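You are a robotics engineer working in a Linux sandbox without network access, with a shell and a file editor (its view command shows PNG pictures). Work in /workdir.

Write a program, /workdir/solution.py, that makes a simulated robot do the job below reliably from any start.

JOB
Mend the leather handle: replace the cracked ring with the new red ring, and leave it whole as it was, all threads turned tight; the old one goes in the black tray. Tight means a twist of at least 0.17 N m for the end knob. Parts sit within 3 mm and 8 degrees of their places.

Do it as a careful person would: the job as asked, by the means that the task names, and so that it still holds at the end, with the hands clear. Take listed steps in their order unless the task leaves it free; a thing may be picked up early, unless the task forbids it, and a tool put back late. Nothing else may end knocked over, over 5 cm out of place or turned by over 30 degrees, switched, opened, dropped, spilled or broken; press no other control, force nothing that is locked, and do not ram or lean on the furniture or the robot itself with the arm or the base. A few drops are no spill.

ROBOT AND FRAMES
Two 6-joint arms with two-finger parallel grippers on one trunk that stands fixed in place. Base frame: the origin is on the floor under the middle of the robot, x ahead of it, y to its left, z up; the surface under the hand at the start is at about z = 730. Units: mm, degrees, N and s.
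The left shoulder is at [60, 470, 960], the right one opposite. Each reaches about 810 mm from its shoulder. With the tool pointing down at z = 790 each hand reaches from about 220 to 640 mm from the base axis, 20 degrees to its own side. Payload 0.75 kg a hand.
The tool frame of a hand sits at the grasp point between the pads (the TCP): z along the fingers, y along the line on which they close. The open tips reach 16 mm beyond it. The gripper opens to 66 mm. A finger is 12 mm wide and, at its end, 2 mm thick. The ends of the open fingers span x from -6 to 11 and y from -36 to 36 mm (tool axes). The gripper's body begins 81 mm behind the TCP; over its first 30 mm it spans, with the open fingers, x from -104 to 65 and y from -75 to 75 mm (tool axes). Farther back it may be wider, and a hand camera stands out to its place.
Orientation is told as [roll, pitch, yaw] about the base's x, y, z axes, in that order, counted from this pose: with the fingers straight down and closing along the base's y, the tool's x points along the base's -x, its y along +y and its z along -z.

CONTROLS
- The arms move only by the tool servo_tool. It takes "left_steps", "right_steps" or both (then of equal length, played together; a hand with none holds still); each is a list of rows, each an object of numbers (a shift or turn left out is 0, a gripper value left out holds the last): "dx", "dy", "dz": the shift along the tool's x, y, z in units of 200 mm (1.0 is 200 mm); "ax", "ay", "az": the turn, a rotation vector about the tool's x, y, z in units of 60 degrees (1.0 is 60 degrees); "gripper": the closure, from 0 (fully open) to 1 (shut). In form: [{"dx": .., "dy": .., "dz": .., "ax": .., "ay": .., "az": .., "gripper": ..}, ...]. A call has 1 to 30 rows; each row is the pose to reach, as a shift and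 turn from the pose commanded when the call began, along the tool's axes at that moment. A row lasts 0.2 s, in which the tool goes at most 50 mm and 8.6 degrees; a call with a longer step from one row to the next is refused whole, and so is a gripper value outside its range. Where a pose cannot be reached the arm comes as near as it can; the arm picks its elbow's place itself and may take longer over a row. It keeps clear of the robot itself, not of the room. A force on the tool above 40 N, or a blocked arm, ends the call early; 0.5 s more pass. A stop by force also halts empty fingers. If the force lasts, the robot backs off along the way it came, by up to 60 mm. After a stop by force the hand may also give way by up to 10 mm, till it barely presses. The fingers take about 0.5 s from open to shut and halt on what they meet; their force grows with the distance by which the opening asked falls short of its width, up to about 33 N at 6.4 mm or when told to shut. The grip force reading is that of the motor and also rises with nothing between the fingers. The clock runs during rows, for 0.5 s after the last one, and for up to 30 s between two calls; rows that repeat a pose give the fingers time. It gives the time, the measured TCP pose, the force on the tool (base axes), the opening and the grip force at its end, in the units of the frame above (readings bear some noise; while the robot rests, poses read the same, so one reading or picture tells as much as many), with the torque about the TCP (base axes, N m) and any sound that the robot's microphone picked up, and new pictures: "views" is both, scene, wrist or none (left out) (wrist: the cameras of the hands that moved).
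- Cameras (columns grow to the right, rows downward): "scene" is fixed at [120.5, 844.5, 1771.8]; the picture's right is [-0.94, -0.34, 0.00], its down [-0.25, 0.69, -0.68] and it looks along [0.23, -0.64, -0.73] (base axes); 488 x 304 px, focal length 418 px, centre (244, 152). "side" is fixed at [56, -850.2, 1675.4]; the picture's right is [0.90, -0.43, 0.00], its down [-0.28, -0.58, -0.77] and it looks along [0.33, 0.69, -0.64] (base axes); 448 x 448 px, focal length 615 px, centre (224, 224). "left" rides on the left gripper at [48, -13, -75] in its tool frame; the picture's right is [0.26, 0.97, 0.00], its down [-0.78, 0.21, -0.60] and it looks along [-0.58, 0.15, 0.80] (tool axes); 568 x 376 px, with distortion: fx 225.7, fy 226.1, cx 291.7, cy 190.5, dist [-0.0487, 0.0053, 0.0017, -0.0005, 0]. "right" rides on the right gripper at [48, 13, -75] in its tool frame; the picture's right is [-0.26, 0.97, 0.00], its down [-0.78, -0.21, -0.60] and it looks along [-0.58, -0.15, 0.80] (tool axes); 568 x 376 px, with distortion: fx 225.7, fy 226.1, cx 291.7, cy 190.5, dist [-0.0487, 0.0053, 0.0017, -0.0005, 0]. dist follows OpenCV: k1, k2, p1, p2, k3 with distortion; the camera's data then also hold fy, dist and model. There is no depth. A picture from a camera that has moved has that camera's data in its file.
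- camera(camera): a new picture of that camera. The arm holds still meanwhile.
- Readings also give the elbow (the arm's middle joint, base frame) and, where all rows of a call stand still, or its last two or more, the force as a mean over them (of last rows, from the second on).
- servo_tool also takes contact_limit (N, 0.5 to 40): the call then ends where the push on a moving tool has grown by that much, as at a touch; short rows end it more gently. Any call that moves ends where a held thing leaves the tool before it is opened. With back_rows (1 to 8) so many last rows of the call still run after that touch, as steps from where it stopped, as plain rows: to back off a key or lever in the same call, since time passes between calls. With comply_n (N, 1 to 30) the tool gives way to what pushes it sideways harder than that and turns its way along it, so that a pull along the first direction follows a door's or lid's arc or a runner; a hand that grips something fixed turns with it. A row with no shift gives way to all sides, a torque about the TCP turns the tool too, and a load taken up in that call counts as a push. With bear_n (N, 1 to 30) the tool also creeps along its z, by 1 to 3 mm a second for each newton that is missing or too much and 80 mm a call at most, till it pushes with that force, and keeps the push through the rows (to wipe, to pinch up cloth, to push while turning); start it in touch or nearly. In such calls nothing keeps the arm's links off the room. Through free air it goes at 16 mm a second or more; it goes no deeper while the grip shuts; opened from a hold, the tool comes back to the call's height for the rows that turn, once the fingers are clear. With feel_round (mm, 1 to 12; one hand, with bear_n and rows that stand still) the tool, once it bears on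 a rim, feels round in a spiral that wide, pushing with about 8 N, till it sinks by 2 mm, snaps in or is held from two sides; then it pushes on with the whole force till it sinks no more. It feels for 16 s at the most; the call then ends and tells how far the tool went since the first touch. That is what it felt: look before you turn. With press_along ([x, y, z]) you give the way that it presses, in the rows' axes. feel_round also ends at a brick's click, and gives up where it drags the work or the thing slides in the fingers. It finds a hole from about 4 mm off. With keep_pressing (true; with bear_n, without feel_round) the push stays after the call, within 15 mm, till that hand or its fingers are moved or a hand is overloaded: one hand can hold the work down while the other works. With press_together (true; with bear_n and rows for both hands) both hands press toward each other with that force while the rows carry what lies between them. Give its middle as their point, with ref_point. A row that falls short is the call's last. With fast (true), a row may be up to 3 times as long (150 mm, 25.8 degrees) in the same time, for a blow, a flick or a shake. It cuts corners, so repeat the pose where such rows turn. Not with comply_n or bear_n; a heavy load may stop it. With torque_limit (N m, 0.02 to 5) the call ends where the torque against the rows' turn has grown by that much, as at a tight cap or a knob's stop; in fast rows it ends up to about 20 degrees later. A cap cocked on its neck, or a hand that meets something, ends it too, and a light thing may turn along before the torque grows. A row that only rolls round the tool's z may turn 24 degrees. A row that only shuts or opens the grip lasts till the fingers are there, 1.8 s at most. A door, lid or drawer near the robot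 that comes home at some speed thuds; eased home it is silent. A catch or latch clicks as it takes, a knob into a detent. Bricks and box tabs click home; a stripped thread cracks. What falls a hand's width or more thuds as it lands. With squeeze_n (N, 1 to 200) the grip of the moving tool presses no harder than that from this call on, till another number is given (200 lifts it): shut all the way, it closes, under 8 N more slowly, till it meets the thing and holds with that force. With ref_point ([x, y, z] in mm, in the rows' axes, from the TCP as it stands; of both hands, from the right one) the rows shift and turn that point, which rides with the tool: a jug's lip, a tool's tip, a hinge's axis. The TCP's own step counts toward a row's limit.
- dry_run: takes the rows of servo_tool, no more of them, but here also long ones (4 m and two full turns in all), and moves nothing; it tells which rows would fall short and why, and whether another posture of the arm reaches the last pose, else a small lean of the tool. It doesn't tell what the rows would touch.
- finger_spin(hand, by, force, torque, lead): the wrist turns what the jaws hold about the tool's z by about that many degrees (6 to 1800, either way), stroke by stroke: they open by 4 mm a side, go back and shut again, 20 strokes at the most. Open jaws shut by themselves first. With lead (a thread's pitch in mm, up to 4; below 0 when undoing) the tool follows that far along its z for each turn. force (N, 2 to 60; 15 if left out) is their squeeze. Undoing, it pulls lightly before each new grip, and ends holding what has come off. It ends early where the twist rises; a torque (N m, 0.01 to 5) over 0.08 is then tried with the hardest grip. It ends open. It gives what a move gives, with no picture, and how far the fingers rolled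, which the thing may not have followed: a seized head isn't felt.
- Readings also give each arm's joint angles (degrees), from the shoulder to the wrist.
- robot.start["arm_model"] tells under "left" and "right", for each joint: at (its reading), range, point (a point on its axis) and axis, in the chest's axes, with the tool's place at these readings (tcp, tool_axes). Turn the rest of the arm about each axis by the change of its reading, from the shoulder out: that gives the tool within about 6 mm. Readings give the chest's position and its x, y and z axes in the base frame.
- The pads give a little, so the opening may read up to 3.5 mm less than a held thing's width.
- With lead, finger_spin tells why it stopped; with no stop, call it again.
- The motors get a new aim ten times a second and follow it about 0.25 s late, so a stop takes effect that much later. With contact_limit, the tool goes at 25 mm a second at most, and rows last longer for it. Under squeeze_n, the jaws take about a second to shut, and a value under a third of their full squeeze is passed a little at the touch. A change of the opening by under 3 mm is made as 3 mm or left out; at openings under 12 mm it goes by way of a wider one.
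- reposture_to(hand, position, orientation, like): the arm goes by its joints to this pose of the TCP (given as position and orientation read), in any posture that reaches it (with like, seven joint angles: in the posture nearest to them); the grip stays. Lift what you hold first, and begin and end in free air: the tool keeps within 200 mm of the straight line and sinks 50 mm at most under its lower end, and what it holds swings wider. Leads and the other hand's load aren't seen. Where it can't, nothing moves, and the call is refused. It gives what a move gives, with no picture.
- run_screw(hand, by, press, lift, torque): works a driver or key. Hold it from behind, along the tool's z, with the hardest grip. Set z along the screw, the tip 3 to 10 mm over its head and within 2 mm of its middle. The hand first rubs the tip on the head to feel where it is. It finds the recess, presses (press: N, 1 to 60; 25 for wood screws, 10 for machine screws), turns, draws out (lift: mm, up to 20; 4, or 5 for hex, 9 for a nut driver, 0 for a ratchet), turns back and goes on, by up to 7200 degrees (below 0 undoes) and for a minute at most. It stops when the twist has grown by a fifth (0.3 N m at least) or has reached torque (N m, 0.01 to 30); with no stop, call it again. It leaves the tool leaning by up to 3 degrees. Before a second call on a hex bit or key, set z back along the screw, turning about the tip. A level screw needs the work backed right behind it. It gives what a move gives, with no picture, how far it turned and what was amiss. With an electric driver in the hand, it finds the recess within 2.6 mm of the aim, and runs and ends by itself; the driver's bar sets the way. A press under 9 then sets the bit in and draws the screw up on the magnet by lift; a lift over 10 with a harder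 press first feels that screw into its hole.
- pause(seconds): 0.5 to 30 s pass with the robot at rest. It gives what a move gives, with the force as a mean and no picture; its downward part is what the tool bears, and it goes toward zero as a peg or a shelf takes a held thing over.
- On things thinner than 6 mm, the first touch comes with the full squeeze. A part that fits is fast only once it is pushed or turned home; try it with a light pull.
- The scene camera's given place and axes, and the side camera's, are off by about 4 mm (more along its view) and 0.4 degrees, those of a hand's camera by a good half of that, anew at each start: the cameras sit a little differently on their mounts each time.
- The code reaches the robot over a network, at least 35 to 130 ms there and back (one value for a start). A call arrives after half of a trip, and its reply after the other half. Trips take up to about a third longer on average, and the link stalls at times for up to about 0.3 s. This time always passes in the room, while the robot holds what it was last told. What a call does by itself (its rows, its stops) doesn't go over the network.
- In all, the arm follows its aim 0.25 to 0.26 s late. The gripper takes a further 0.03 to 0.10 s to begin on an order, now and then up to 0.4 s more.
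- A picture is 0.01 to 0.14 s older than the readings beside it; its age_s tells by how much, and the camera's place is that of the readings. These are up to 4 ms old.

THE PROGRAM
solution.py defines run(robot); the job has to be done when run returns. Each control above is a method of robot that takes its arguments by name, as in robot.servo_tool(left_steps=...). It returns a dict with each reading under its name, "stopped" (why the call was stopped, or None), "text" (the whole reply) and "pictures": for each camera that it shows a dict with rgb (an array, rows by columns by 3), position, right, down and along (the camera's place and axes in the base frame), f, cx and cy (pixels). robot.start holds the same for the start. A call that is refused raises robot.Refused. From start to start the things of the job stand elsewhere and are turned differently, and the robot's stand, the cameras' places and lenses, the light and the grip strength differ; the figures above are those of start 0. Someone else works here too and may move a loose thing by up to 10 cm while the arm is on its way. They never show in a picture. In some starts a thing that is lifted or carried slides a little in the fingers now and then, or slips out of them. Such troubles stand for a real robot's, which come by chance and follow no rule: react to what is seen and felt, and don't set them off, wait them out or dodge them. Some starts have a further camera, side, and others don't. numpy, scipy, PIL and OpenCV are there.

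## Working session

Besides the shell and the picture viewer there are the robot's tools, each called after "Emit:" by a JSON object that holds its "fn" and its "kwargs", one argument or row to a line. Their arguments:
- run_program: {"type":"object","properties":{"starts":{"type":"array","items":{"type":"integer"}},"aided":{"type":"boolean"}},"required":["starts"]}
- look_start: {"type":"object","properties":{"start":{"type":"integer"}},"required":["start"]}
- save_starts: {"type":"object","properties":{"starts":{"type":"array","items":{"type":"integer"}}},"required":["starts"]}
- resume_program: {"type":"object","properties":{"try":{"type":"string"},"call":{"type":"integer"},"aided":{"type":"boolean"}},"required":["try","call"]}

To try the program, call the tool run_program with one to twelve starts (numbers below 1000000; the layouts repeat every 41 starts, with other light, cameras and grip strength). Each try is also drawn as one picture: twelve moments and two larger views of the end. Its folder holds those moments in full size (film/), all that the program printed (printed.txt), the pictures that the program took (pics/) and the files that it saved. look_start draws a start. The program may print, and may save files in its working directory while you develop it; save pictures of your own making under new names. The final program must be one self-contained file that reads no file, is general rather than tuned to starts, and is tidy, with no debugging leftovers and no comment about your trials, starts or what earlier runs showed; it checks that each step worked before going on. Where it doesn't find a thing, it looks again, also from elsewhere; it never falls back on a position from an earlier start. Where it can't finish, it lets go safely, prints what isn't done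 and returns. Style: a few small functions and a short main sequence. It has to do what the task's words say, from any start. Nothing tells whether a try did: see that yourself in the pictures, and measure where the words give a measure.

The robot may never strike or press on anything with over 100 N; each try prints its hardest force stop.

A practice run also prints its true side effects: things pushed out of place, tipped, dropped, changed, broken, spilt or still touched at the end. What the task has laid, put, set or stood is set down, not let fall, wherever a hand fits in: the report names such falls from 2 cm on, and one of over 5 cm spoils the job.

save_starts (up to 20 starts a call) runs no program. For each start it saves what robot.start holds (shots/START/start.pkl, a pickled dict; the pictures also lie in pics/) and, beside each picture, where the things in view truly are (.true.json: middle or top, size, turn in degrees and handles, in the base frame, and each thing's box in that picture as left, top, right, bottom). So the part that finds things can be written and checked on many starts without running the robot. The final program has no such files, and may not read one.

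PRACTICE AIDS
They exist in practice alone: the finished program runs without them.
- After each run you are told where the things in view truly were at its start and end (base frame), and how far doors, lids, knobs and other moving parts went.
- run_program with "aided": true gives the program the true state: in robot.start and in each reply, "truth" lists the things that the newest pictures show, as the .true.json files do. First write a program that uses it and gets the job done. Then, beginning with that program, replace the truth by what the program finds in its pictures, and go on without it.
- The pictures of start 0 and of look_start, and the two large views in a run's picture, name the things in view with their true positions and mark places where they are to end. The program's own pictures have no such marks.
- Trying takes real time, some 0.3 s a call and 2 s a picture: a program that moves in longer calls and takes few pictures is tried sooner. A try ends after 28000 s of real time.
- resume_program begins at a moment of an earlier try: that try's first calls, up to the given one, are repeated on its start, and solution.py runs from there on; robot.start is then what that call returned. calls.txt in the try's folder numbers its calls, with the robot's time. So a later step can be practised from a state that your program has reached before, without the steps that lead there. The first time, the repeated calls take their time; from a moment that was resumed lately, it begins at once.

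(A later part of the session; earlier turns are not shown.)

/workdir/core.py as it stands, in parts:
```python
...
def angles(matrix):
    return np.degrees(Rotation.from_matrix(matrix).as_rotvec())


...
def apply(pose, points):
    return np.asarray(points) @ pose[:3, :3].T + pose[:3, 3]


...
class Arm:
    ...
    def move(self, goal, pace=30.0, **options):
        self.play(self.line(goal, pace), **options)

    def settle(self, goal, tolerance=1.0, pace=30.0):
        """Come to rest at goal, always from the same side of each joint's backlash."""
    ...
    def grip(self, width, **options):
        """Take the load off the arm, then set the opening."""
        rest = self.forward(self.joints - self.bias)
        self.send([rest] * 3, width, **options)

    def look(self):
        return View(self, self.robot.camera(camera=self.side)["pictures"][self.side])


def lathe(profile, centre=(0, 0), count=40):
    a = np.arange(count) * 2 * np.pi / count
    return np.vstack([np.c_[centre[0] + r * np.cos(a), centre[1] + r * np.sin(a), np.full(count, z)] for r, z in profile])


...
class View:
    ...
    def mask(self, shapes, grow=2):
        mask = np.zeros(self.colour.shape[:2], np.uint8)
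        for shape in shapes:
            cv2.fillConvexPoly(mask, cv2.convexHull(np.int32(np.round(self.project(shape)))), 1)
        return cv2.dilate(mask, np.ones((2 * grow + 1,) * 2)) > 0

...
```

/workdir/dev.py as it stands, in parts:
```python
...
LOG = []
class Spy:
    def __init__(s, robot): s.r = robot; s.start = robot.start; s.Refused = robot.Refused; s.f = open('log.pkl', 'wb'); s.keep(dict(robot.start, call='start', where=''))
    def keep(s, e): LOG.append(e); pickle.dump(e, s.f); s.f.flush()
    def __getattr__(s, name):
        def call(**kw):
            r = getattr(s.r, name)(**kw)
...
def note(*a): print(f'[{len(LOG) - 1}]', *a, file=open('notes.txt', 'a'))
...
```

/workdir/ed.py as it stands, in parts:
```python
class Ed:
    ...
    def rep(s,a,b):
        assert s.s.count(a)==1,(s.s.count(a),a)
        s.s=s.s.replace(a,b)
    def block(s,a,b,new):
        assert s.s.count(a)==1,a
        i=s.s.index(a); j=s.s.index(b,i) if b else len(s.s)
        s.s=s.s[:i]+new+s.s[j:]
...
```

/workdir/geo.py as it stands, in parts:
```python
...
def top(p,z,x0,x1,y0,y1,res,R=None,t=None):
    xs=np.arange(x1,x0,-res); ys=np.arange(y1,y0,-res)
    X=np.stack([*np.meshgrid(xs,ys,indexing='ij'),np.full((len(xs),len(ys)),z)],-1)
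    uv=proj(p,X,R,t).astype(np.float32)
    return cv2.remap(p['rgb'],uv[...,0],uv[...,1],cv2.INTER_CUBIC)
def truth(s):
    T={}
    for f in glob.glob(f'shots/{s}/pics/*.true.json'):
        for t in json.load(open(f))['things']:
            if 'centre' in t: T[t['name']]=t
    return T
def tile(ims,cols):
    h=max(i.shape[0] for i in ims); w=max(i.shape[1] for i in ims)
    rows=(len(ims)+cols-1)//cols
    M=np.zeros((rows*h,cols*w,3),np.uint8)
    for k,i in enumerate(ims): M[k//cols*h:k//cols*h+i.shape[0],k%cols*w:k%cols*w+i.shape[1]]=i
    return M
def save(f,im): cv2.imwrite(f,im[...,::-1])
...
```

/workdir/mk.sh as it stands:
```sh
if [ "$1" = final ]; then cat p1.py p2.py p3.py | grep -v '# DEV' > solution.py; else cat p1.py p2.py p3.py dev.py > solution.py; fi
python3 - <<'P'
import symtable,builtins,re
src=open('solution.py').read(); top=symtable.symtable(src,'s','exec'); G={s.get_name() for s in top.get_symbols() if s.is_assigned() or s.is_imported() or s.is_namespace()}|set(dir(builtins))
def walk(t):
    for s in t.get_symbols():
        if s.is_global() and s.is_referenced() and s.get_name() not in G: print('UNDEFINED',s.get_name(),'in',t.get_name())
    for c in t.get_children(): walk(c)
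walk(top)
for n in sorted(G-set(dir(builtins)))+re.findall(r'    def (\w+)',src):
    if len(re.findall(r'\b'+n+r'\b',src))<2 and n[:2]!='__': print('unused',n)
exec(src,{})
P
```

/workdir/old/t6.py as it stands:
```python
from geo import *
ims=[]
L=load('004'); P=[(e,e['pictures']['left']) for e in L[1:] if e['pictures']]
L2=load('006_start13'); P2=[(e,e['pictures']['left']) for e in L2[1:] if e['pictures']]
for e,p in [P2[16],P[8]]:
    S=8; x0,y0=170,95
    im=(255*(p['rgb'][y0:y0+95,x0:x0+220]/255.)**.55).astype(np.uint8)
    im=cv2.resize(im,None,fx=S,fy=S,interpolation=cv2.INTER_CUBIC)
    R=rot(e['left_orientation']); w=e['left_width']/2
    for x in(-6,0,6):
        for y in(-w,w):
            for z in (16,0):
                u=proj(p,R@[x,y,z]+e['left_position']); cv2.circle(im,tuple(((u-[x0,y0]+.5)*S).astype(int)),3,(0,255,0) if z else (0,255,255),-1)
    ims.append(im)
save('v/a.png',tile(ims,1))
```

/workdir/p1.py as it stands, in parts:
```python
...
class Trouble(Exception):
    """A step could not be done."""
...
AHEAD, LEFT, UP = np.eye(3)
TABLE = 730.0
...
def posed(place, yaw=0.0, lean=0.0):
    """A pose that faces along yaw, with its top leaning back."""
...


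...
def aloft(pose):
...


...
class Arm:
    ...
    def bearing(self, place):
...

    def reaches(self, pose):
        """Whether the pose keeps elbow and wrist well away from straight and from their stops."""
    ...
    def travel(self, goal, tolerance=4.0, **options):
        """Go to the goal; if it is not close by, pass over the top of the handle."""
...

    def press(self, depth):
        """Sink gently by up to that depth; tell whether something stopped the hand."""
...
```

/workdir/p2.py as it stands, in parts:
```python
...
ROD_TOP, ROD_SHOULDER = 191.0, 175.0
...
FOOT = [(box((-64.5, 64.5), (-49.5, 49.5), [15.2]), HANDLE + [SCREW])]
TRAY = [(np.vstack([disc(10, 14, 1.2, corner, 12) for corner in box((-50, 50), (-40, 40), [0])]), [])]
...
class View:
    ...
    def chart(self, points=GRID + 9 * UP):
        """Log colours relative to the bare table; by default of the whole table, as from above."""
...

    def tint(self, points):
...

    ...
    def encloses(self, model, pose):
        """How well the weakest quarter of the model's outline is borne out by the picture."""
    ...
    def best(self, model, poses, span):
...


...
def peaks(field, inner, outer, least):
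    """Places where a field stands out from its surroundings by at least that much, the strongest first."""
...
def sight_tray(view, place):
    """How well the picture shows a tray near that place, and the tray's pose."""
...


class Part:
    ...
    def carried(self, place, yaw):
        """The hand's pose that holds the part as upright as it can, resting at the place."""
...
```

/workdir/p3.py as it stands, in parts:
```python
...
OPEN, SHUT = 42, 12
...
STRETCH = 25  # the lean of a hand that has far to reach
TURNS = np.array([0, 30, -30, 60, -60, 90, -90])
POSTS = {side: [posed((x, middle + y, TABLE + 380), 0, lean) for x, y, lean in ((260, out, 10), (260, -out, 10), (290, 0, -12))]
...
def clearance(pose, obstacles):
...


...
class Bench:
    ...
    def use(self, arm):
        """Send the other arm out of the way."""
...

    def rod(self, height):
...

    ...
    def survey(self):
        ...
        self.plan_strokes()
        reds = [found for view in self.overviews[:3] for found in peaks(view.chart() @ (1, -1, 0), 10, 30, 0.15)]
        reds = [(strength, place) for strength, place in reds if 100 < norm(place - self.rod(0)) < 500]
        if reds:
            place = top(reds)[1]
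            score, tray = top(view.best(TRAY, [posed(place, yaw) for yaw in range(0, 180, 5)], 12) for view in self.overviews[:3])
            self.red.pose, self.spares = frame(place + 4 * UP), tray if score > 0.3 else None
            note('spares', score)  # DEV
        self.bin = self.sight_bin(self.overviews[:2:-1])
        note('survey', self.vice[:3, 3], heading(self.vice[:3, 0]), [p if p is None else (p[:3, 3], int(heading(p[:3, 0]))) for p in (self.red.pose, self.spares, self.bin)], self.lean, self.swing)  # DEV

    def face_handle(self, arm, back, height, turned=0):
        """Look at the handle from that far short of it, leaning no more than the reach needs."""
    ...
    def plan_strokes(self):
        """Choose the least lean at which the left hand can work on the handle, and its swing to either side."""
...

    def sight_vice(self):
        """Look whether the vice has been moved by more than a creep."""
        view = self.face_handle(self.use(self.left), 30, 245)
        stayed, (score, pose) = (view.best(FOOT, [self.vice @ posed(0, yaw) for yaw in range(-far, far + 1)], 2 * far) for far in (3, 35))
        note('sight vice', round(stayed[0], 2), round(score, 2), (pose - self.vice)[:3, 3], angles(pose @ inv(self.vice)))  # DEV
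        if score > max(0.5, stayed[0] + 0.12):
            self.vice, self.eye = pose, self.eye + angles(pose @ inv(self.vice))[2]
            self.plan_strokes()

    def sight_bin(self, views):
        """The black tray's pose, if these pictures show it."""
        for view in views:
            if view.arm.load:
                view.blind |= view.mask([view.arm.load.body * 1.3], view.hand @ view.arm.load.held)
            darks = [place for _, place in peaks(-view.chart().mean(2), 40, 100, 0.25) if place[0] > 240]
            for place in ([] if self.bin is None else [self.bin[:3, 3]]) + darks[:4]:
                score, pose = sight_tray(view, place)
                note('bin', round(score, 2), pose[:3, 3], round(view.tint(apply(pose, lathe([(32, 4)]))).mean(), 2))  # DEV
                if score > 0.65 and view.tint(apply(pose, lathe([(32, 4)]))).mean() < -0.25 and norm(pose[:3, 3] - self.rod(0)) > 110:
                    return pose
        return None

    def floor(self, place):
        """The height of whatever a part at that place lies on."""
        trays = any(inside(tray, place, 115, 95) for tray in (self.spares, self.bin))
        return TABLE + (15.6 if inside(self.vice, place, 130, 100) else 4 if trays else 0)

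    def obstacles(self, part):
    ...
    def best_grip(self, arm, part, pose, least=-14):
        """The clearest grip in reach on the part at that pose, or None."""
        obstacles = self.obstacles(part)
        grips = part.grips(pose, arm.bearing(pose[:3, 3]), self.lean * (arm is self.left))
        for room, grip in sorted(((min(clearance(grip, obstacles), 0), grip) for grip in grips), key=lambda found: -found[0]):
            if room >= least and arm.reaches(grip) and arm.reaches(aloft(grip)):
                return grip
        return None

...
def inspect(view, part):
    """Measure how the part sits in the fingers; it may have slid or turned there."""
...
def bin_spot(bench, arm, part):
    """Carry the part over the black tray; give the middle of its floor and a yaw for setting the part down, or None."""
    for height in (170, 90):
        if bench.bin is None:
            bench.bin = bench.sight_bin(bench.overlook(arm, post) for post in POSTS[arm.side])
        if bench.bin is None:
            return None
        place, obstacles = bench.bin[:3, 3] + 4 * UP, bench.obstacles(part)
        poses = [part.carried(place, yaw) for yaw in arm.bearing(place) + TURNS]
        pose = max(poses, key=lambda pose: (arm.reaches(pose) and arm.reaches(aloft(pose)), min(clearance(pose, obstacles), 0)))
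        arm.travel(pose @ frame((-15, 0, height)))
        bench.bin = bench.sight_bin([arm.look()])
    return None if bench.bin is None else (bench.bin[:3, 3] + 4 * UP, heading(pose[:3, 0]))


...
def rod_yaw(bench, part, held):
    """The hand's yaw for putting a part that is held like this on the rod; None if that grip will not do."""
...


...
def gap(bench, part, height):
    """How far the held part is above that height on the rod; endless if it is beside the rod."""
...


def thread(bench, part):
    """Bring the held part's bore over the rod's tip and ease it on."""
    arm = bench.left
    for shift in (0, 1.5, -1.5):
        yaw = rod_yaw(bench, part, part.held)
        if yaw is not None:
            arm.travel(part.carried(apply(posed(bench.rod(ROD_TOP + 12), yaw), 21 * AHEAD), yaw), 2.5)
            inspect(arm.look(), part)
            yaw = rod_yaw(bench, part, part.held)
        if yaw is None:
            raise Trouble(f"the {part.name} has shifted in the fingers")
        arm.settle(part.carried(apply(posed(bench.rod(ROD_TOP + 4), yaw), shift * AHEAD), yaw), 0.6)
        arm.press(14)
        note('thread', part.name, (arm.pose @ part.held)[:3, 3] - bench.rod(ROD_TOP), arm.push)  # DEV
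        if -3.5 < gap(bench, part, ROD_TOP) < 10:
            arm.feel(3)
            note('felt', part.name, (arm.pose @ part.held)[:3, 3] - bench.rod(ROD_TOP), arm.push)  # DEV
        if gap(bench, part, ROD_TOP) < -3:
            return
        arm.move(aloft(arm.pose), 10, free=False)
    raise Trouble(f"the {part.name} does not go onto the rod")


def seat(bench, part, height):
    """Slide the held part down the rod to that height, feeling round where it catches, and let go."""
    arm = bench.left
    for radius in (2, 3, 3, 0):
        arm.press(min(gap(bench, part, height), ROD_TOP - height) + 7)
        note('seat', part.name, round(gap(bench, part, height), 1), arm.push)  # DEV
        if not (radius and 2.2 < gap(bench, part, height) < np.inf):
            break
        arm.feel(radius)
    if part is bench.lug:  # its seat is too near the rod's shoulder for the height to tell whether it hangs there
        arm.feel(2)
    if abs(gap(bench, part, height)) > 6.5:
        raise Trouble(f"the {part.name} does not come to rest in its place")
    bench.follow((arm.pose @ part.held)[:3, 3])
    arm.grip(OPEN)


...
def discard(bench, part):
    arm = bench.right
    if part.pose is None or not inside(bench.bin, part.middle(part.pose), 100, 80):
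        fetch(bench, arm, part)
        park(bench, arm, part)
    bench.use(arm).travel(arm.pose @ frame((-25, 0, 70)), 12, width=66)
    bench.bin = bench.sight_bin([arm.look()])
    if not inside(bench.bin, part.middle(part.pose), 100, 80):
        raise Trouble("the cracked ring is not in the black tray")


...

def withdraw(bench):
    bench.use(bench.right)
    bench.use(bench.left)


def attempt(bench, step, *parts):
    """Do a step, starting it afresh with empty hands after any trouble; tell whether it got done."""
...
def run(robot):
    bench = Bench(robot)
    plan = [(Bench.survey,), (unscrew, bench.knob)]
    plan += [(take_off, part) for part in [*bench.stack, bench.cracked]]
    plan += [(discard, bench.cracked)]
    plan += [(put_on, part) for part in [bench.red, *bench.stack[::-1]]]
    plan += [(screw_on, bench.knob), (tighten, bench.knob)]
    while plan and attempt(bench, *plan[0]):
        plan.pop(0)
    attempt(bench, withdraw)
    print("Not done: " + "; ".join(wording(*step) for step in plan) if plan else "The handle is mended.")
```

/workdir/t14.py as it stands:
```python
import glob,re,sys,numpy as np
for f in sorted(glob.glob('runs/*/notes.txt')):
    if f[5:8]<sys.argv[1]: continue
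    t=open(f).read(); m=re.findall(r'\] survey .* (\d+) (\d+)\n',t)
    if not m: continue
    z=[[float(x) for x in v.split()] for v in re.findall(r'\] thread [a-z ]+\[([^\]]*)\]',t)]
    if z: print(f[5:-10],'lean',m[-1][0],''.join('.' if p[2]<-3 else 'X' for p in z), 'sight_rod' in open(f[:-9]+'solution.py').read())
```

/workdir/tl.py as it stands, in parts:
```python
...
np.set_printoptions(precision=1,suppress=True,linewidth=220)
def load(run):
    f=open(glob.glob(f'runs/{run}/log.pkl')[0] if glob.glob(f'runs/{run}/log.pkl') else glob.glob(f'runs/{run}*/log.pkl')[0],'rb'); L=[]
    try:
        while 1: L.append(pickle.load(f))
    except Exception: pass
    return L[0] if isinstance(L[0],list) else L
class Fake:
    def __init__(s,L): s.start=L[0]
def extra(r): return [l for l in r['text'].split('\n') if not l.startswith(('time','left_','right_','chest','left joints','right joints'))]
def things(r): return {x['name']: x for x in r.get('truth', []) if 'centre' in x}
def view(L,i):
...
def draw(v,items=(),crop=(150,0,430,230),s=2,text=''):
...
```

```bash
cd /workdir && python3 t14.py 010 | sort -k3,3n -s | awk '$3<8' | awk '{printf "%s %s %s | ", $1,$4,$5}'; echo; for r in 015_start10 015_start16 014_start10 014_start21 017_start5; do echo == $r; grep -E "\] rod|thread" runs/$r/notes.txt | cut -c1-90; done
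```

```text
012_start1 ..............X True | 014_start3 ......X. True | 014_start30 ..X.X.XX True | 014_start35 .X..X. True | 014_start4 ..... True | 014_start7 ..... True | 015_start4 ........ True | 017_start1 XXXXXXX.XXX True | 018_start1 ........ False | 018_start13 ........ False | 018_start35 .....X.. False | 018_start6 .....X..X False | 018_start7 ......X.. False | 018_start9 .......X False | 
== 015_start10
[289] rod 0.76 0.39 [-0.4 -0.1 -0. ]
[296] thread red ring [ 1.  -1.3 -8.4] 0.8
[310] rod 0.82 0.4 [ 0.1 -0.2 -0. ]
[317] thread lower cream ring [ 0.5 -0.3 -6.4] 1.7
[333] rod 0.69 0.39 [-0.3 -0.5 -0. ]
[340] thread green ring [-0.8  0.4 -6.7] 1.9
[355] rod 0.8 0.4 [ 0.1 -0.2 -0. ]
[363] thread upper cream ring [ 1.  -1.7  0.2] 0.7
[375] rod 0.78 0.42 [ 0.1  0.1 -0. ]
[381] thread brown ring [ 0.5 -0.4 -9.6] 1.0
[392] rod 0.81 0.45 [-0.1  0.1 -0. ]
[399] thread ferrule [ 0.1  0.9 -7.6] 0.3
[412] rod 0.87 0.6 [ 1.4  0.7 -0. ]
[419] thread lug [ 0.5  0.7 -8.6] 0.8
[436] rod 0.85 0.43 [-0.3 -0.7  0. ]
[444] thread knob [-22.3 -22.7   7.1] 0.4
[453] rod 0.74 0.45 [ 0.1 -0.1  0. ]
[461] thread knob [ 5.9 -6.2 81.7] 0.4
[468] rod 0.84 0.45 [ 0.1 -0.   0. ]
[476] thread knob [ 0.4 -1.2 -3.7] 0.7
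[504] rod 0.87 0.41 [-0.1 -0.2  0. ]
[510] thread knob [-1.4  0.9 -2.8] -1.8
== 015_start16
[282] rod 0.68 0.49 [-0.5  0.1 -0. ]
[286] thread red ring [ 1.  -0.6 -7.2] 1.6
[298] rod 0.68 0.53 [ 0.4 -0.2 -0. ]
[302] thread lower cream ring [-0.9  0.3 -9.5] 1.0
[317] rod 0.72 0.54 [-0.4  0.1 -0. ]
[324] thread green ring [-1.  -1.   1.7] 3.8
[336] rod 0.8 0.47 [ 0.7 -0.2 -0. ]
[342] thread upper cream ring [-0.1 -0.7 -6.7] 1.8
[355] rod 0.89 0.54 [ 0.  -0.2 -0. ]
[361] thread brown ring [-1.8  0.4 -7.4] 1.1
[375] rod 0.8 0.53 [-0.   0.1 -0. ]
[382] thread ferrule [ 3.7 -2.1 -0.2] -0.1
[387] rod 0.81 0.51 [-0.3 -0.1 -0. ]
[404] rod 0.75 0.52 [ 0.  -0.1 -0. ]
[408] thread ferrule [ 0.1 -0.4 -7.6] 1.2
[423] rod 0.85 0.32 [ 1.1  0.9 -0. ]
[429] thread lug [ 0.1 -0.3 -5. ] 2.3
[444] rod 0.93 0.53 [-0.4 -0.5 -0. ]
[450] thread knob [ 3.3  0.1 -0. ] 1.1
== 014_start10
[239] rod 0.54 0.08 [ 2.3 -9.6 -0. ]
[271] rod 0.82 0.42 [-1.3 -0.1 -0. ]
[279] thread red ring [-1.  -0.8 -1.9] 1.2
[297] rod 0.81 0.46 [-1.1 -0.  -0. ]
[306] thread lower cream ring [  0.7   0.2 -12.4] -0.4
[323] rod 0.74 0.4 [-1.   0.2 -0. ]
[327] thread green ring [ 0.3 -0.7 -5.3] 1.7
[338] rod 0.8 0.39 [-1.   0.1 -0. ]
[343] thread upper cream ring [ -0.5   1.1 -10.3] 0.8
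[356] rod 0.66 0.42 [-1.  -0.2 -0. ]
[364] thread brown ring [ 0.3 -2.3 -2. ] 3.3
[380] rod 0.7 0.44 [-1.1 -0.2 -0. ]
[385] thread ferrule [ 0.7  0.6 -6.4] 1.1
[397] rod 0.77 0.61 [ 0.3  0.5 -0. ]
[402] thread lug [-0.4  0.7 -7.4] -0.2
[438] rod 0.84 0.39 [-1.   0.2 -0. ]
[446] thread knob [-1.4 -1.4 -1. ] 1.3
== 014_start21
[240] rod 0.37 0.28 [-14.4   5.1  -0. ]
[269] rod 0.77 0.43 [-0.9  0.5 -0. ]
[272] thread red ring [ 1.   0.4 -6.8] 0.4
[286] rod 0.79 0.38 [-0.4  0.4 -0. ]
[293] thread lower cream ring [-0.2 -0.4 -9.5] 2.0
[309] rod 0.75 0.4 [-0.7  0.7 -0. ]
[313] thread green ring [-0.3 -0.4 -7.5] 1.6
[328] rod 0.79 0.4 [-0.6  0.3 -0. ]
[333] thread upper cream ring [  0.7   0.2 -10.7] 0.1
[344] rod 0.77 0.4 [-0.8  0.7 -0. ]
[350] thread brown ring [-0.9 -1.2 -1.3] 2.0
[362] rod 0.78 0.38 [-0.4  0.5 -0. ]
[368] thread ferrule [-0.2  0.  -7.1] 0.7
[380] rod 0.75 0.33 [0.8 0.1 0. ]
[386] thread lug [-1.1 -0.5  2.8] 1.9
[399] rod 0.7 0.46 [-0.1  0.1 -0. ]
[405] thread knob [-0.2  0.2 -4. ] -1.9
== 017_start5
[313] rod 0.76 0.11 [-0.4  0.3 -0. ]
[320] thread red ring [ 1.   0.1 -8.3] 1.0
[351] rod 0.82 0.12 [-0.2  0.1 -0. ]
[356] thread lower cream ring [ 0.4 -0.9 -7. ] 0.9
[374] rod 0.71 0.1 [ 0.1 -0.1 -0. ]
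[380] thread green ring [ 0.1 -0.4 -7.9] 0.8
[398] rod 0.8 0.1 [ 0.1  0.  -0. ]
[403] thread upper cream ring [ 0.8 -1.7 -6.7] 1.5
[416] rod 0.81 0.1 [-0.1  0.  -0. ]
[423] thread brown ring [ 2.3 -1.1 -6.5] 1.9
[435] rod 0.77 0.1 [-0.1  0.2 -0. ]
[443] thread ferrule [-1.5  0.2 -7.5] 2.3
[480] rod 0.8 0.16 [ 1.1  0.6 -0. ]
[484] thread lug [ 0.2 -1.  -7.9] 1.4
[504] rod 0.94 0.09 [-0.1 -0.8  0. ]
[514] thread knob [-0.4 -0.3 -0.7] -1.4
```

```bash
cd /workdir && grep -h "\] bin " runs/018_start15/notes.txt | head -8; echo; for r in runs/01[78]_start*; do echo "$r $(grep -h '\] bin ' $r/notes.txt | awk '$3>0.55' | sed 's/\[[0-9]*\] bin//' | tr -s ' ' | tr '\n' '|' | cut -c1-200)"; done; python3 - <<'E'
from geo import *
import numpy as np
P=[]
for s in range(40):
    t=truth(s)
    P.append([x for k,x in (t.items() if isinstance(t,dict) else [(x['name'],x) for x in t]) if 'black' in k][0]['centre'])
P=np.array(P); print(P.min(0),P.max(0))
E
```

```text
[37] bin 0.79 [ 686.1 -121.2  723.8] -1.17

runs/017_start1  0.66 [ 645.4 -150. 732.1] -0.05| 0.97 [ 408.9 -235.9 727.7] -0.85| 0.95 [ 414.9 -233. 731.1] -1.03| 0.88 [ 413.1 -237.5 733.3] -1.02| 0.9 [ 414.2 -234.3 733.5] -1.16|
runs/017_start21  0.97 [ 393.3 -292.7 728.7] -0.92| 0.94 [ 396.2 -292.8 730.7] -0.96| 0.74 [ 394.7 -293. 734.5] -0.82| 0.95 [ 396.8 -292.8 729.8] -1.03|
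runs/017_start5  0.97 [ 444. -277.8 727.1] -0.97| 0.96 [ 445.7 -278.7 729. ] -0.9| 0.91 [ 445.4 -279.4 730.5] -0.76| 0.97 [ 445.4 -280.1 730.3] -0.91|
runs/018_start1  0.97 [ 409.8 -238. 728.8] -0.86| 0.95 [ 413.3 -233.2 731.2] -1.07| 0.88 [ 412.6 -237.5 733.5] -1.0| 0.88 [ 413.9 -234.6 733.4] -1.19|
runs/018_start11  0.96 [ 464.2 -231.4 727.1] -0.94| 0.93 [ 467.3 -230.6 734.5] -1.01| 0.84 [ 467.7 -237.9 735.3] -1.03| 0.84 [ 467. -238. 735.] -1.17|
runs/018_start12  0.67 [729.6 -80.4 727.8] 0.0| 0.97 [ 477. -264.1 728.7] -0.96| 0.94 [ 464.9 -266.5 722.1] -1.11| 0.88 [ 463.2 -265.3 724.3] -1.03| 0.91 [ 462.9 -265.9 724.9] -1.12|
runs/018_start13  0.96 [ 343.6 -160.5 727.6] -0.25| 0.59 [873.5 -56.2 740.9] -0.67| 0.97 [ 350.6 -165.5 726.2] -1.04| 0.95 [ 353.3 -167.1 728.2] -1.14| 0.95 [ 351.3 -165.9 730.4] -1.18| 0.96 [ 351. -166.1 730.7] -1.37
runs/018_start14  0.97 [ 488.6 -230.7 726.9] -0.92| 0.93 [ 484.9 -235.9 729.9] -1.13| 0.87 [ 485.6 -236.5 732.3] -1.08| 0.9 [ 485.8 -236.1 732.1] -1.17|
runs/018_start15  0.79 [ 686.1 -121.2 723.8] -1.17|
runs/018_start35  0.71 [392.6 -79.7 724.6] 0.0| 0.97 [389.4 -78.4 726.1] -0.87| 0.95 [387.6 -81.8 727.3] -1.18| 0.91 [385.8 -83.2 728.6] -1.15| 0.87 [386. -83.5 728.3] -1.21|
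runs/018_start37  0.97 [ 371.4 -263.5 728. ] -0.88| 0.95 [ 372.3 -256. 730.9] -0.78| 0.86 [ 372.2 -255.5 730.9] -0.87| 0.89 [ 372.6 -255.8 730.8] -1.05|
runs/018_start6  0.91 [ 398.7 -115.3 726.4] -0.71| 0.97 [ 393.1 -114.2 731.8] -0.65| 0.97 [ 391.7 -113.3 732.2] -0.77| 0.98 [ 391.9 -113. 731.8] -0.77|
runs/018_start7  0.96 [ 365.8 -206.5 729.3] -0.7| 0.96 [ 365.1 -206.7 730.6] -1.09| 0.93 [ 364.3 -205.8 732.3] -1.12| 0.89 [ 365.4 -206.3 731. ] -1.21|
runs/018_start8  0.94 [ 424.4 -197.2 724.9] -0.65| 0.98 [ 415.6 -179.4 730. ] -0.92| 0.94 [ 414.1 -180.5 729.8] -1.04| 0.96 [ 413.8 -180. 729.7] -1.12|
runs/018_start9  0.64 [379.8 110.4 730.8] -0.31| 0.97 [ 425.9 -200.2 724.6] -0.84| 0.96 [ 422.7 -197.5 730.6] -0.85| 0.96 [ 422.1 -196.7 731.9] -0.82| 0.91 [ 421.9 -196.5 731.1] -0.88|Traceback (most recent call last):
  File "<stdin>", line 6, in <module>
IndexError: list index out of range
```

```bash
cd /workdir && cat t6.py; cat ed.py; cat t5.sh; cat geo.py | head -30
```

```text
import tl
from tl import *
from t7 import slim
for run in sorted(os.listdir('runs')):
    if run[:3] not in('015','017'): continue
    L=slim(run); i=next(i for i,e in enumerate(L) if e['where'].startswith('look<face_handle<calibrate')); e=next(e for e in L[50:] if e.get('side')=='left' and 'vice' in e)
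    v=view(L,i); v.arm.offset=e['offset']; b=Bench(Fake(L)); b.use=lambda a:a; b.face_handle=lambda *a:v; b.plan_strokes=lambda:0; o=[]
    for d in (posed(0),posed((40,-50,0),20.5),posed((-70,30,0),-13.3)):
        N=[]; tl.note=lambda *a:N.append(a)
        b.vice=e['vice']@d; b.sight_vice(); o+=[N[0][1:3],(b.vice-e['vice'])[:2,3] if d[0,3] else N[0][3][:2],round(angles(b.vice@inv(e['vice']))[2] if d[0,3] else N[0][4][2],1),'|']
    print(run,*o)
class Ed:
    def __init__(s,f): s.f=f; s.s=open(f).read()
    def rep(s,a,b):
        assert s.s.count(a)==1,(s.s.count(a),a)
        s.s=s.s.replace(a,b)
    def block(s,a,b,new):
        assert s.s.count(a)==1,a
        i=s.s.index(a); j=s.s.index(b,i) if b else len(s.s)
        s.s=s.s[:i]+new+s.s[j:]
    def save(s): open(s.f,'w').write(s.s)
for o in "$@"; do python3 t5.py 0 40 $o > "/tmp/t5_$o.txt" & done; wait
for o in "$@"; do echo "== $o"; grep -E "UNREACH|NOGRIP|NOYAW|tight|no room|reach" "/tmp/t5_$o.txt" | sed -E 's/(kno|lug|fer|bro|upp|gre|low) \[[^]]*\] -?[0-9]+ //g' | cut -c1-200; done
import numpy as np, cv2, pickle, json, glob
from scipy.spatial.transform import Rotation as Rot
R0=np.diag([-1.,1,-1])
def rot(rpy): return Rot.from_euler('xyz',rpy,degrees=True).as_matrix()@R0
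def KD(p):
    K=np.array([[p['f'],0,p['cx']],[0,p.get('fy',p['f']),p['cy']],[0,0,1.]])
    return K,np.array(p.get('dist',np.zeros(5)),float)
def axes(p):
    A=np.array([p['right'],p['down'],p['along']]).T
    u,_,v=np.linalg.svd(A); return u@v
def projc(p,c):
    K,D=KD(p)
    x=c[...,0]/c[...,2]; y=c[...,1]/c[...,2]; r=x*x+y*y
    g=1+D[0]*r+D[1]*r*r+D[4]*r**3
    u=x*g+2*D[2]*x*y+D[3]*(r+2*x*x); v=y*g+D[2]*(r+2*y*y)+2*D[3]*x*y
    return np.stack([K[0,0]*u+K[0,2],K[1,1]*v+K[1,2]],-1)
def proj(p,X,R=None,t=None):
    R=axes(p) if R is None else R; t=np.array(p['position']) if t is None else t
    return projc(p,(np.asarray(X,float)-t)@R)
def top(p,z,x0,x1,y0,y1,res,R=None,t=None):
    xs=np.arange(x1,x0,-res); ys=np.arange(y1,y0,-res)
    X=np.stack([*np.meshgrid(xs,ys,indexing='ij'),np.full((len(xs),len(ys)),z)],-1)
    uv=proj(p,X,R,t).astype(np.float32)
    return cv2.remap(p['rgb'],uv[...,0],uv[...,1],cv2.INTER_CUBIC)
def truth(s):
    T={}
    for f in glob.glob(f'shots/{s}/pics/*.true.json'):
        for t in json.load(open(f))['things']:
            if 'centre' in t: T[t['name']]=t
    return T
```

```bash
cd /workdir && cat > e.py <<'E'
from tl import *
import tl
print(list(truth(0)))
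P=np.array([[x for k,x in truth(s).items() if 'tray' in k and x['centre'][1]<0][0]['centre'] for s in range(40) if any('tray' in k and x['centre'][1]<0 for k,x in truth(s).items())]); print(len(P),P.min(0),P.max(0))
L=load('018_start15'); ims=[]
for i in range(20,38):
    if L[i]['where'].startswith('look<overlook'):
        v=view(L,i); sc,p=sight_tray(v,np.array([686,-121,730.])); s2,p2=sight_tray(v,np.array([430,-236,730.])); print(i,sc,v.encloses(TRAY,p),p[:3,3],s2,v.encloses(TRAY,p2),p2[:3,3])
        ims.append(draw(v,[(TRAY,p),(TRAY,p2)],(0,0,568,376),1,str(i)))
save('v/a.png',tile(ims,3))
E
rm -f v/a.png; python3 e.py
```

```text
['handle vice', 'brown ring', 'cream ring', 'red ring', 'green ring', 'ferrule', 'strap lug', 'end knob', 'cracked ring', 'black tray', 'spares tray']
37 [ 360. -293.  737.] [553. -79. 737.]
27 0.174291163129447 0.0 [ 558.4 -212.7  733.7] 0.9660298748071804 0.2959567163700167 [ 448.1 -251.4  739.7]
29 0.6024844726237158 0.13553683585851942 [ 733.8 -134.4  733.7] 0.973967969417572 0.933033402399012 [ 457.2 -220.9  731.4]
31 0.7952950864002623 0.0 [ 724.2 -120.9  714.4] 0.9148470828289627 0.5243020364655365 [ 454.7 -233.7  729.2]
```

View /workdir/v/a.png

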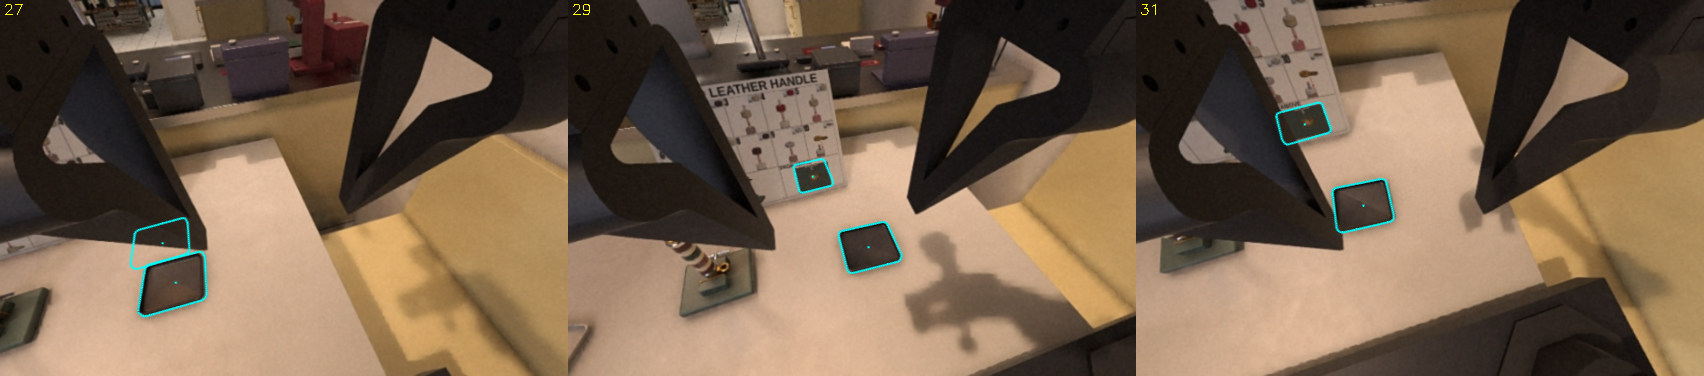

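```bash
cd /workdir && cp p3.py p3_018.py && python3 - <<'E'
from ed import Ed
e=Ed('p3.py')
e.block('    def sight_vice(self):','    def floor(self','''    def sight_vice(self):
        """Look whether the vice has been moved by more than a creep."""
        view, pose = self.face_handle(self.use(self.left), 30, 245), self.vice
        stayed, _ = view.best(FOOT, [pose @ posed(0, yaw) for yaw in range(-3, 4)], 6)
        for far in (35, 8, 3):
            score, pose = view.best(FOOT, [pose @ posed(0, yaw) for yaw in range(-far, far + 1)], 2 * far)
        note('sight vice', round(stayed, 2), round(score, 2), (pose - self.vice)[:3, 3], angles(pose @ inv(self.vice)))  # DEV
        if score > max(0.5, stayed + 0.12):
            self.vice, self.eye = pose, self.eye + angles(pose @ inv(self.vice))[2]
            self.plan_strokes()

    def sight_bin(self, views):
        """The black tray's pose, if these pictures show it within reach; the leaflet has a panel much like it."""
        found = [(0.65, None)]
        for view in views:
            if view.arm.load:
                view.blind |= view.mask([view.arm.load.body * 1.3], view.hand @ view.arm.load.held)
            darks = [place for _, place in peaks(-view.chart().mean(2), 40, 100, 0.25) if place[0] > 240]
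            for place in ([] if self.bin is None else [self.bin[:3, 3]]) + darks[:4]:
                score, pose = sight_tray(view, place)
                dark, place = view.tint(apply(pose, lathe([(32, 4)]))).mean() < -0.2, pose[:3, 3]
                note('bin', round(score, 2), place, round(view.tint(apply(pose, lathe([(32, 4)]))).mean(), 2))  # DEV
                if dark and norm(place - self.rod(0)) > 110 and self.right.reaches(posed(place, self.right.bearing(place), 30)):
                    found.append((score, pose))
        return top(found)[1]

''')
e.rep('self.bin = self.sight_bin(self.overviews[:2:-1])','self.bin = self.sight_bin(self.overviews[3:])')
e.rep('self.lean * (arm is self.left))','self.lean if arm is self.left else STRETCH)')
e.rep('''        pose = max(poses, key=lambda pose: (arm.reaches(pose) and arm.reaches(aloft(pose)), min(clearance(pose, obstacles), 0)))
        arm.travel''','''        poses = [pose for pose in poses if arm.reaches(pose) and arm.reaches(aloft(pose))]
        if not poses:
            return None
        pose = max(poses, key=lambda pose: min(clearance(pose, obstacles), 0))
        arm.travel''')
e.block('def thread(bench','def seat(','''def thread(bench, part):
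    """Bring the held part's bore over the rod's tip and ease it on; where it meets the tip, try a little beside."""
    arm = bench.left
    for shift in TAPS:
        yaw = rod_yaw(bench, part, part.held)
        if yaw is not None:
            arm.travel(part.carried(apply(posed(bench.rod(ROD_TOP + 12), yaw), 21 * AHEAD), yaw), 2.5)
            inspect(arm.look(), part)
            yaw = rod_yaw(bench, part, part.held)
        if yaw is None:
            raise Trouble(f"the {part.name} has shifted in the fingers")
        arm.settle(part.carried(apply(posed(bench.rod(ROD_TOP + 4), yaw), shift), yaw), 0.6)
        arm.look()  # DEV
        arm.press(14)
        arm.look()  # DEV
        note('thread', part.name, (arm.pose @ part.held)[:3, 3] - bench.rod(ROD_TOP), arm.push, shift)  # DEV
        if gap(bench, part, ROD_TOP) < -3:
            return
        arm.move(aloft(arm.pose), 10, free=False)
    raise Trouble(f"the {part.name} does not go onto the rod")


''')
e.rep('''TURNS = np.array''','''TAPS = np.vstack([np.zeros(3), lathe([(-1.9, 0)], count=6)[[0, 3, 1, 4, 2, 5]], lathe([(-3.5, 0)], count=8)])  # round the rod's tip
TURNS = np.array''')
e.rep('''    arm = bench.right
    if part.pose is None or not inside''','''    arm, part.hold = bench.right, 7  # off the rod, it can be taken lower
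    if part.pose is None or not inside''')
e.rep('''    attempt(bench, withdraw)
''','''    if not attempt(bench, withdraw):
        lay_down(bench)
''')
e.rep('''def withdraw(bench):''','''def lay_down(bench):
    """As a last resort, lower what is held right where it is until it rests, and open the hands."""
    for arm in (bench.left, bench.right):
        with suppress(Exception):
            if arm.load:
                arm.press(arm.pose[2, 3] - TABLE)
            arm.grip(OPEN)


def withdraw(bench):''')
e.save()
e=Ed('dev.py')
e.rep("s.f = open('log.pkl', 'wb');","s.n = 0; s.f = open('log00.pkl', 'wb');")
e.rep("    def keep(s, e): LOG.append(e); pickle.dump(e, s.f); s.f.flush()","""    def keep(s, e):
        LOG.append(0); pickle.dump(e, s.f); s.f.flush()
        if s.f.tell() > 25e6: s.n += 1; s.f = open('log%02d.pkl' % s.n, 'wb')""")
e.save()
e=Ed('tl.py')
e.block('def load(run):','class Fake','''def load(run):
    L=[]
    for name in sorted(glob.glob(f'runs/{run}/log*.pkl')):
        f=open(name,'rb')
        try:
            while 1: L.append(pickle.load(f))
        except Exception: pass
    return L
''')
e.save()
E
bash mk.sh; sed -i 's/N\[0\]\[1:3\]/N[0][1:3]/' t6.py; python3 t6.py | cut -c1-220
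cat > e.py <<'E'
from tl import *
import tl; tl.note=lambda *a:None
b=None
for s in range(40):
    T=truth(s)
    if b is None: b=Bench(Fake([pickle.load(open('shots/0/start.pkl','rb'))]))
    if 'black tray' not in T: print(s,'none'); continue
    p=np.r_[T['black tray']['centre'][:2],738]; a=b.right
    ok=[l for l in (0,12,22,25,30,35) if a.reaches(posed(p,a.bearing(p),l)) and a.reaches(aloft(posed(p,a.bearing(p),l)))]
    if len(ok)<6: print(s,p,ok,T['handle vice']['centre'])
E
python3 e.py
```

```text
UNDEFINED scored in top
unused say
unused things
015_start10 (0.72, 0.72) [-0. -0.] 1.0 | (0.04, 0.72) [ 1.1 -0.1] 0.5 | (0.11, 0.71) [-0.  -0.4] -0.3 |
015_start16 (0.83, 0.82) [-1.2  0.5] 1.0 | (-0.02, 0.83) [-2.  -0.3] 0.5 | (0.11, 0.83) [-1.5 -0.5] 0.7 |
015_start4 (0.84, 0.84) [0. 0.] 0.0 | (-0.02, 0.83) [-0.3  1. ] 0.5 | (0.08, 0.84) [-0.1 -0.2] 0.7 |
015_start5 (0.79, 0.79) [0. 0.] 0.0 | (0.02, 0.75) [ 1.  -0.2] 0.5 | (0.09, 0.76) [0.8 0.7] 0.7 |
017_start1 (0.83, 0.83) [-1.   0.8] 0.0 | (0.0, 0.83) [-1.3  1.1] 0.5 | (0.07, 0.84) [-1.3  1. ] 0.7 |
017_start21 (0.79, 0.78) [-1.   0.8] 0.0 | (-0.04, 0.78) [-0.1  0.6] 0.5 | (0.07, 0.77) [0.  0.7] 0.7 |
017_start5 (0.78, 0.78) [ 0. -0.] 0.0 | (0.03, 0.74) [0.4 0.6] 0.5 | (0.1, 0.75) [0.5 0.2] -0.3 |
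0 [ 471. -238.  738.] [0, 12] [486.0, 67.0, 825.0]
1 [ 419. -240.  738.] [0, 12] [374.0, 62.0, 825.0]
2 [ 468. -189.  738.] [0, 12, 22] [505.0, 116.0, 825.0]
3 none
4 [431. -85. 738.] [0, 12, 22, 25] [428.0, 228.0, 825.0]
5 [ 437. -288.  738.] [0, 12] [432.0, 18.0, 825.0]
6 [401. -98. 738.] [0, 12, 22] [388.0, 224.0, 825.0]
7 [ 374. -199.  738.] [0, 12] [443.0, 122.0, 825.0]
8 [ 415. -183.  738.] [0, 12] [456.0, 115.0, 825.0]
9 [ 422. -198.  738.] [0, 12] [384.0, 121.0, 825.0]
10 [ 376. -293.  738.] [0, 12] [385.0, 9.0, 825.0]
11 [ 475. -233.  738.] [0, 12] [478.0, 78.0, 825.0]
12 [ 476. -240.  738.] [0, 12] [491.0, 78.0, 825.0]
13 [ 360. -165.  738.] [0, 12] [360.0, 105.0, 825.0]
14 [ 486. -235.  738.] [0, 12, 22] [481.0, 76.0, 825.0]
15 [ 430. -236.  738.] [0, 12] [442.0, 79.0, 825.0]
16 [ 476. -191.  738.] [0, 12, 22] [491.0, 126.0, 825.0]
17 [ 518. -130.  738.] [12, 22, 25] [533.0, 174.0, 825.0]
18 [ 423. -178.  738.] [0, 12] [426.0, 113.0, 825.0]
19 [535. -95. 738.] [22, 25, 30] [520.0, 221.0, 825.0]
20 [ 379. -198.  738.] [0, 12] [401.0, 120.0, 825.0]
21 [ 390. -289.  738.] [0, 12] [371.0, 8.0, 825.0]
22 [ 453. -186.  738.] [0, 12, 22] [410.0, 105.0, 825.0]
23 none
24 [ 401. -141.  738.] [0, 12] [391.0, 161.0, 825.0]
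25 [ 410. -165.  738.] [0, 12] [448.0, 112.0, 825.0]
26 none
27 [ 405. -143.  738.] [0, 12] [413.0, 165.0, 825.0]
28 [ 394. -188.  738.] [0, 12] [360.0, 105.0, 825.0]
29 [ 389. -149.  738.] [0, 12] [376.0, 178.0, 825.0]
30 [ 395. -148.  738.] [0, 12] [406.0, 168.0, 825.0]
31 [ 386. -196.  738.] [0, 12] [365.0, 120.0, 825.0]
32 [ 513. -135.  738.] [12, 22, 25] [492.0, 166.0, 825.0]
33 [553. -88. 738.] [22, 25, 30, 35] [521.0, 210.0, 825.0]
34 [ 360. -165.  738.] [0, 12] [413.0, 125.0, 825.0]
35 [383. -79. 738.] [0, 12, 22] [387.0, 221.0, 825.0]
36 [ 429. -185.  738.] [0, 12] [436.0, 120.0, 825.0]
37 [ 393. -244.  738.] [0, 12] [403.0, 70.0, 825.0]
38 [ 380. -193.  738.] [0, 12] [398.0, 120.0, 825.0]
39 [ 424. -191.  738.] [0, 12] [449.0, 123.0, 825.0]
```

```bash
cd /workdir && python3 - <<'E'
from ed import Ed
e=Ed('p3.py')
e.rep("self.right.reaches(posed(place, self.right.bearing(place), 30))","norm(place - self.right.points[1]) < 710")
e.save()
E
cat > e.py <<'E'
from tl import *
import tl; tl.note=lambda *a:None
b=None
for s in range(40):
    T=truth(s)
    if b is None: b=Bench(Fake([pickle.load(open('shots/0/start.pkl','rb'))]))
    if 'black tray' not in T: continue
    p=np.r_[T['black tray']['centre'][:2],738]; a=b.right
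    ok=[l for l in (0,12,22,25,30,35) if any(a.reaches(posed(p,y,l)) and a.reaches(aloft(posed(p,y,l))) for y in a.bearing(p)+TURNS)]
    if len(ok)<6: print(s,p,ok,T['handle vice']['centre'],norm(p-a.points[1]).round())
print(norm(np.array([686,-121,724])-a.points[1]))
E
python3 e.py; bash mk.sh; bash t5.sh "0 0" "14 14"
```

```text
17 [ 518. -130.  738.] [12, 22, 25, 30, 35] [533.0, 174.0, 825.0] 612.0
19 [535. -95. 738.] [22, 25, 30, 35] [520.0, 221.0, 825.0] 645.0
32 [ 513. -135.  738.] [12, 22, 25, 30, 35] [492.0, 166.0, 825.0] 606.0
33 [553. -88. 738.] [22, 25, 30, 35] [521.0, 210.0, 825.0] 662.0
754.6660387217646
UNDEFINED scored in top
unused say
unused things
== 0 0
== 14 14
```

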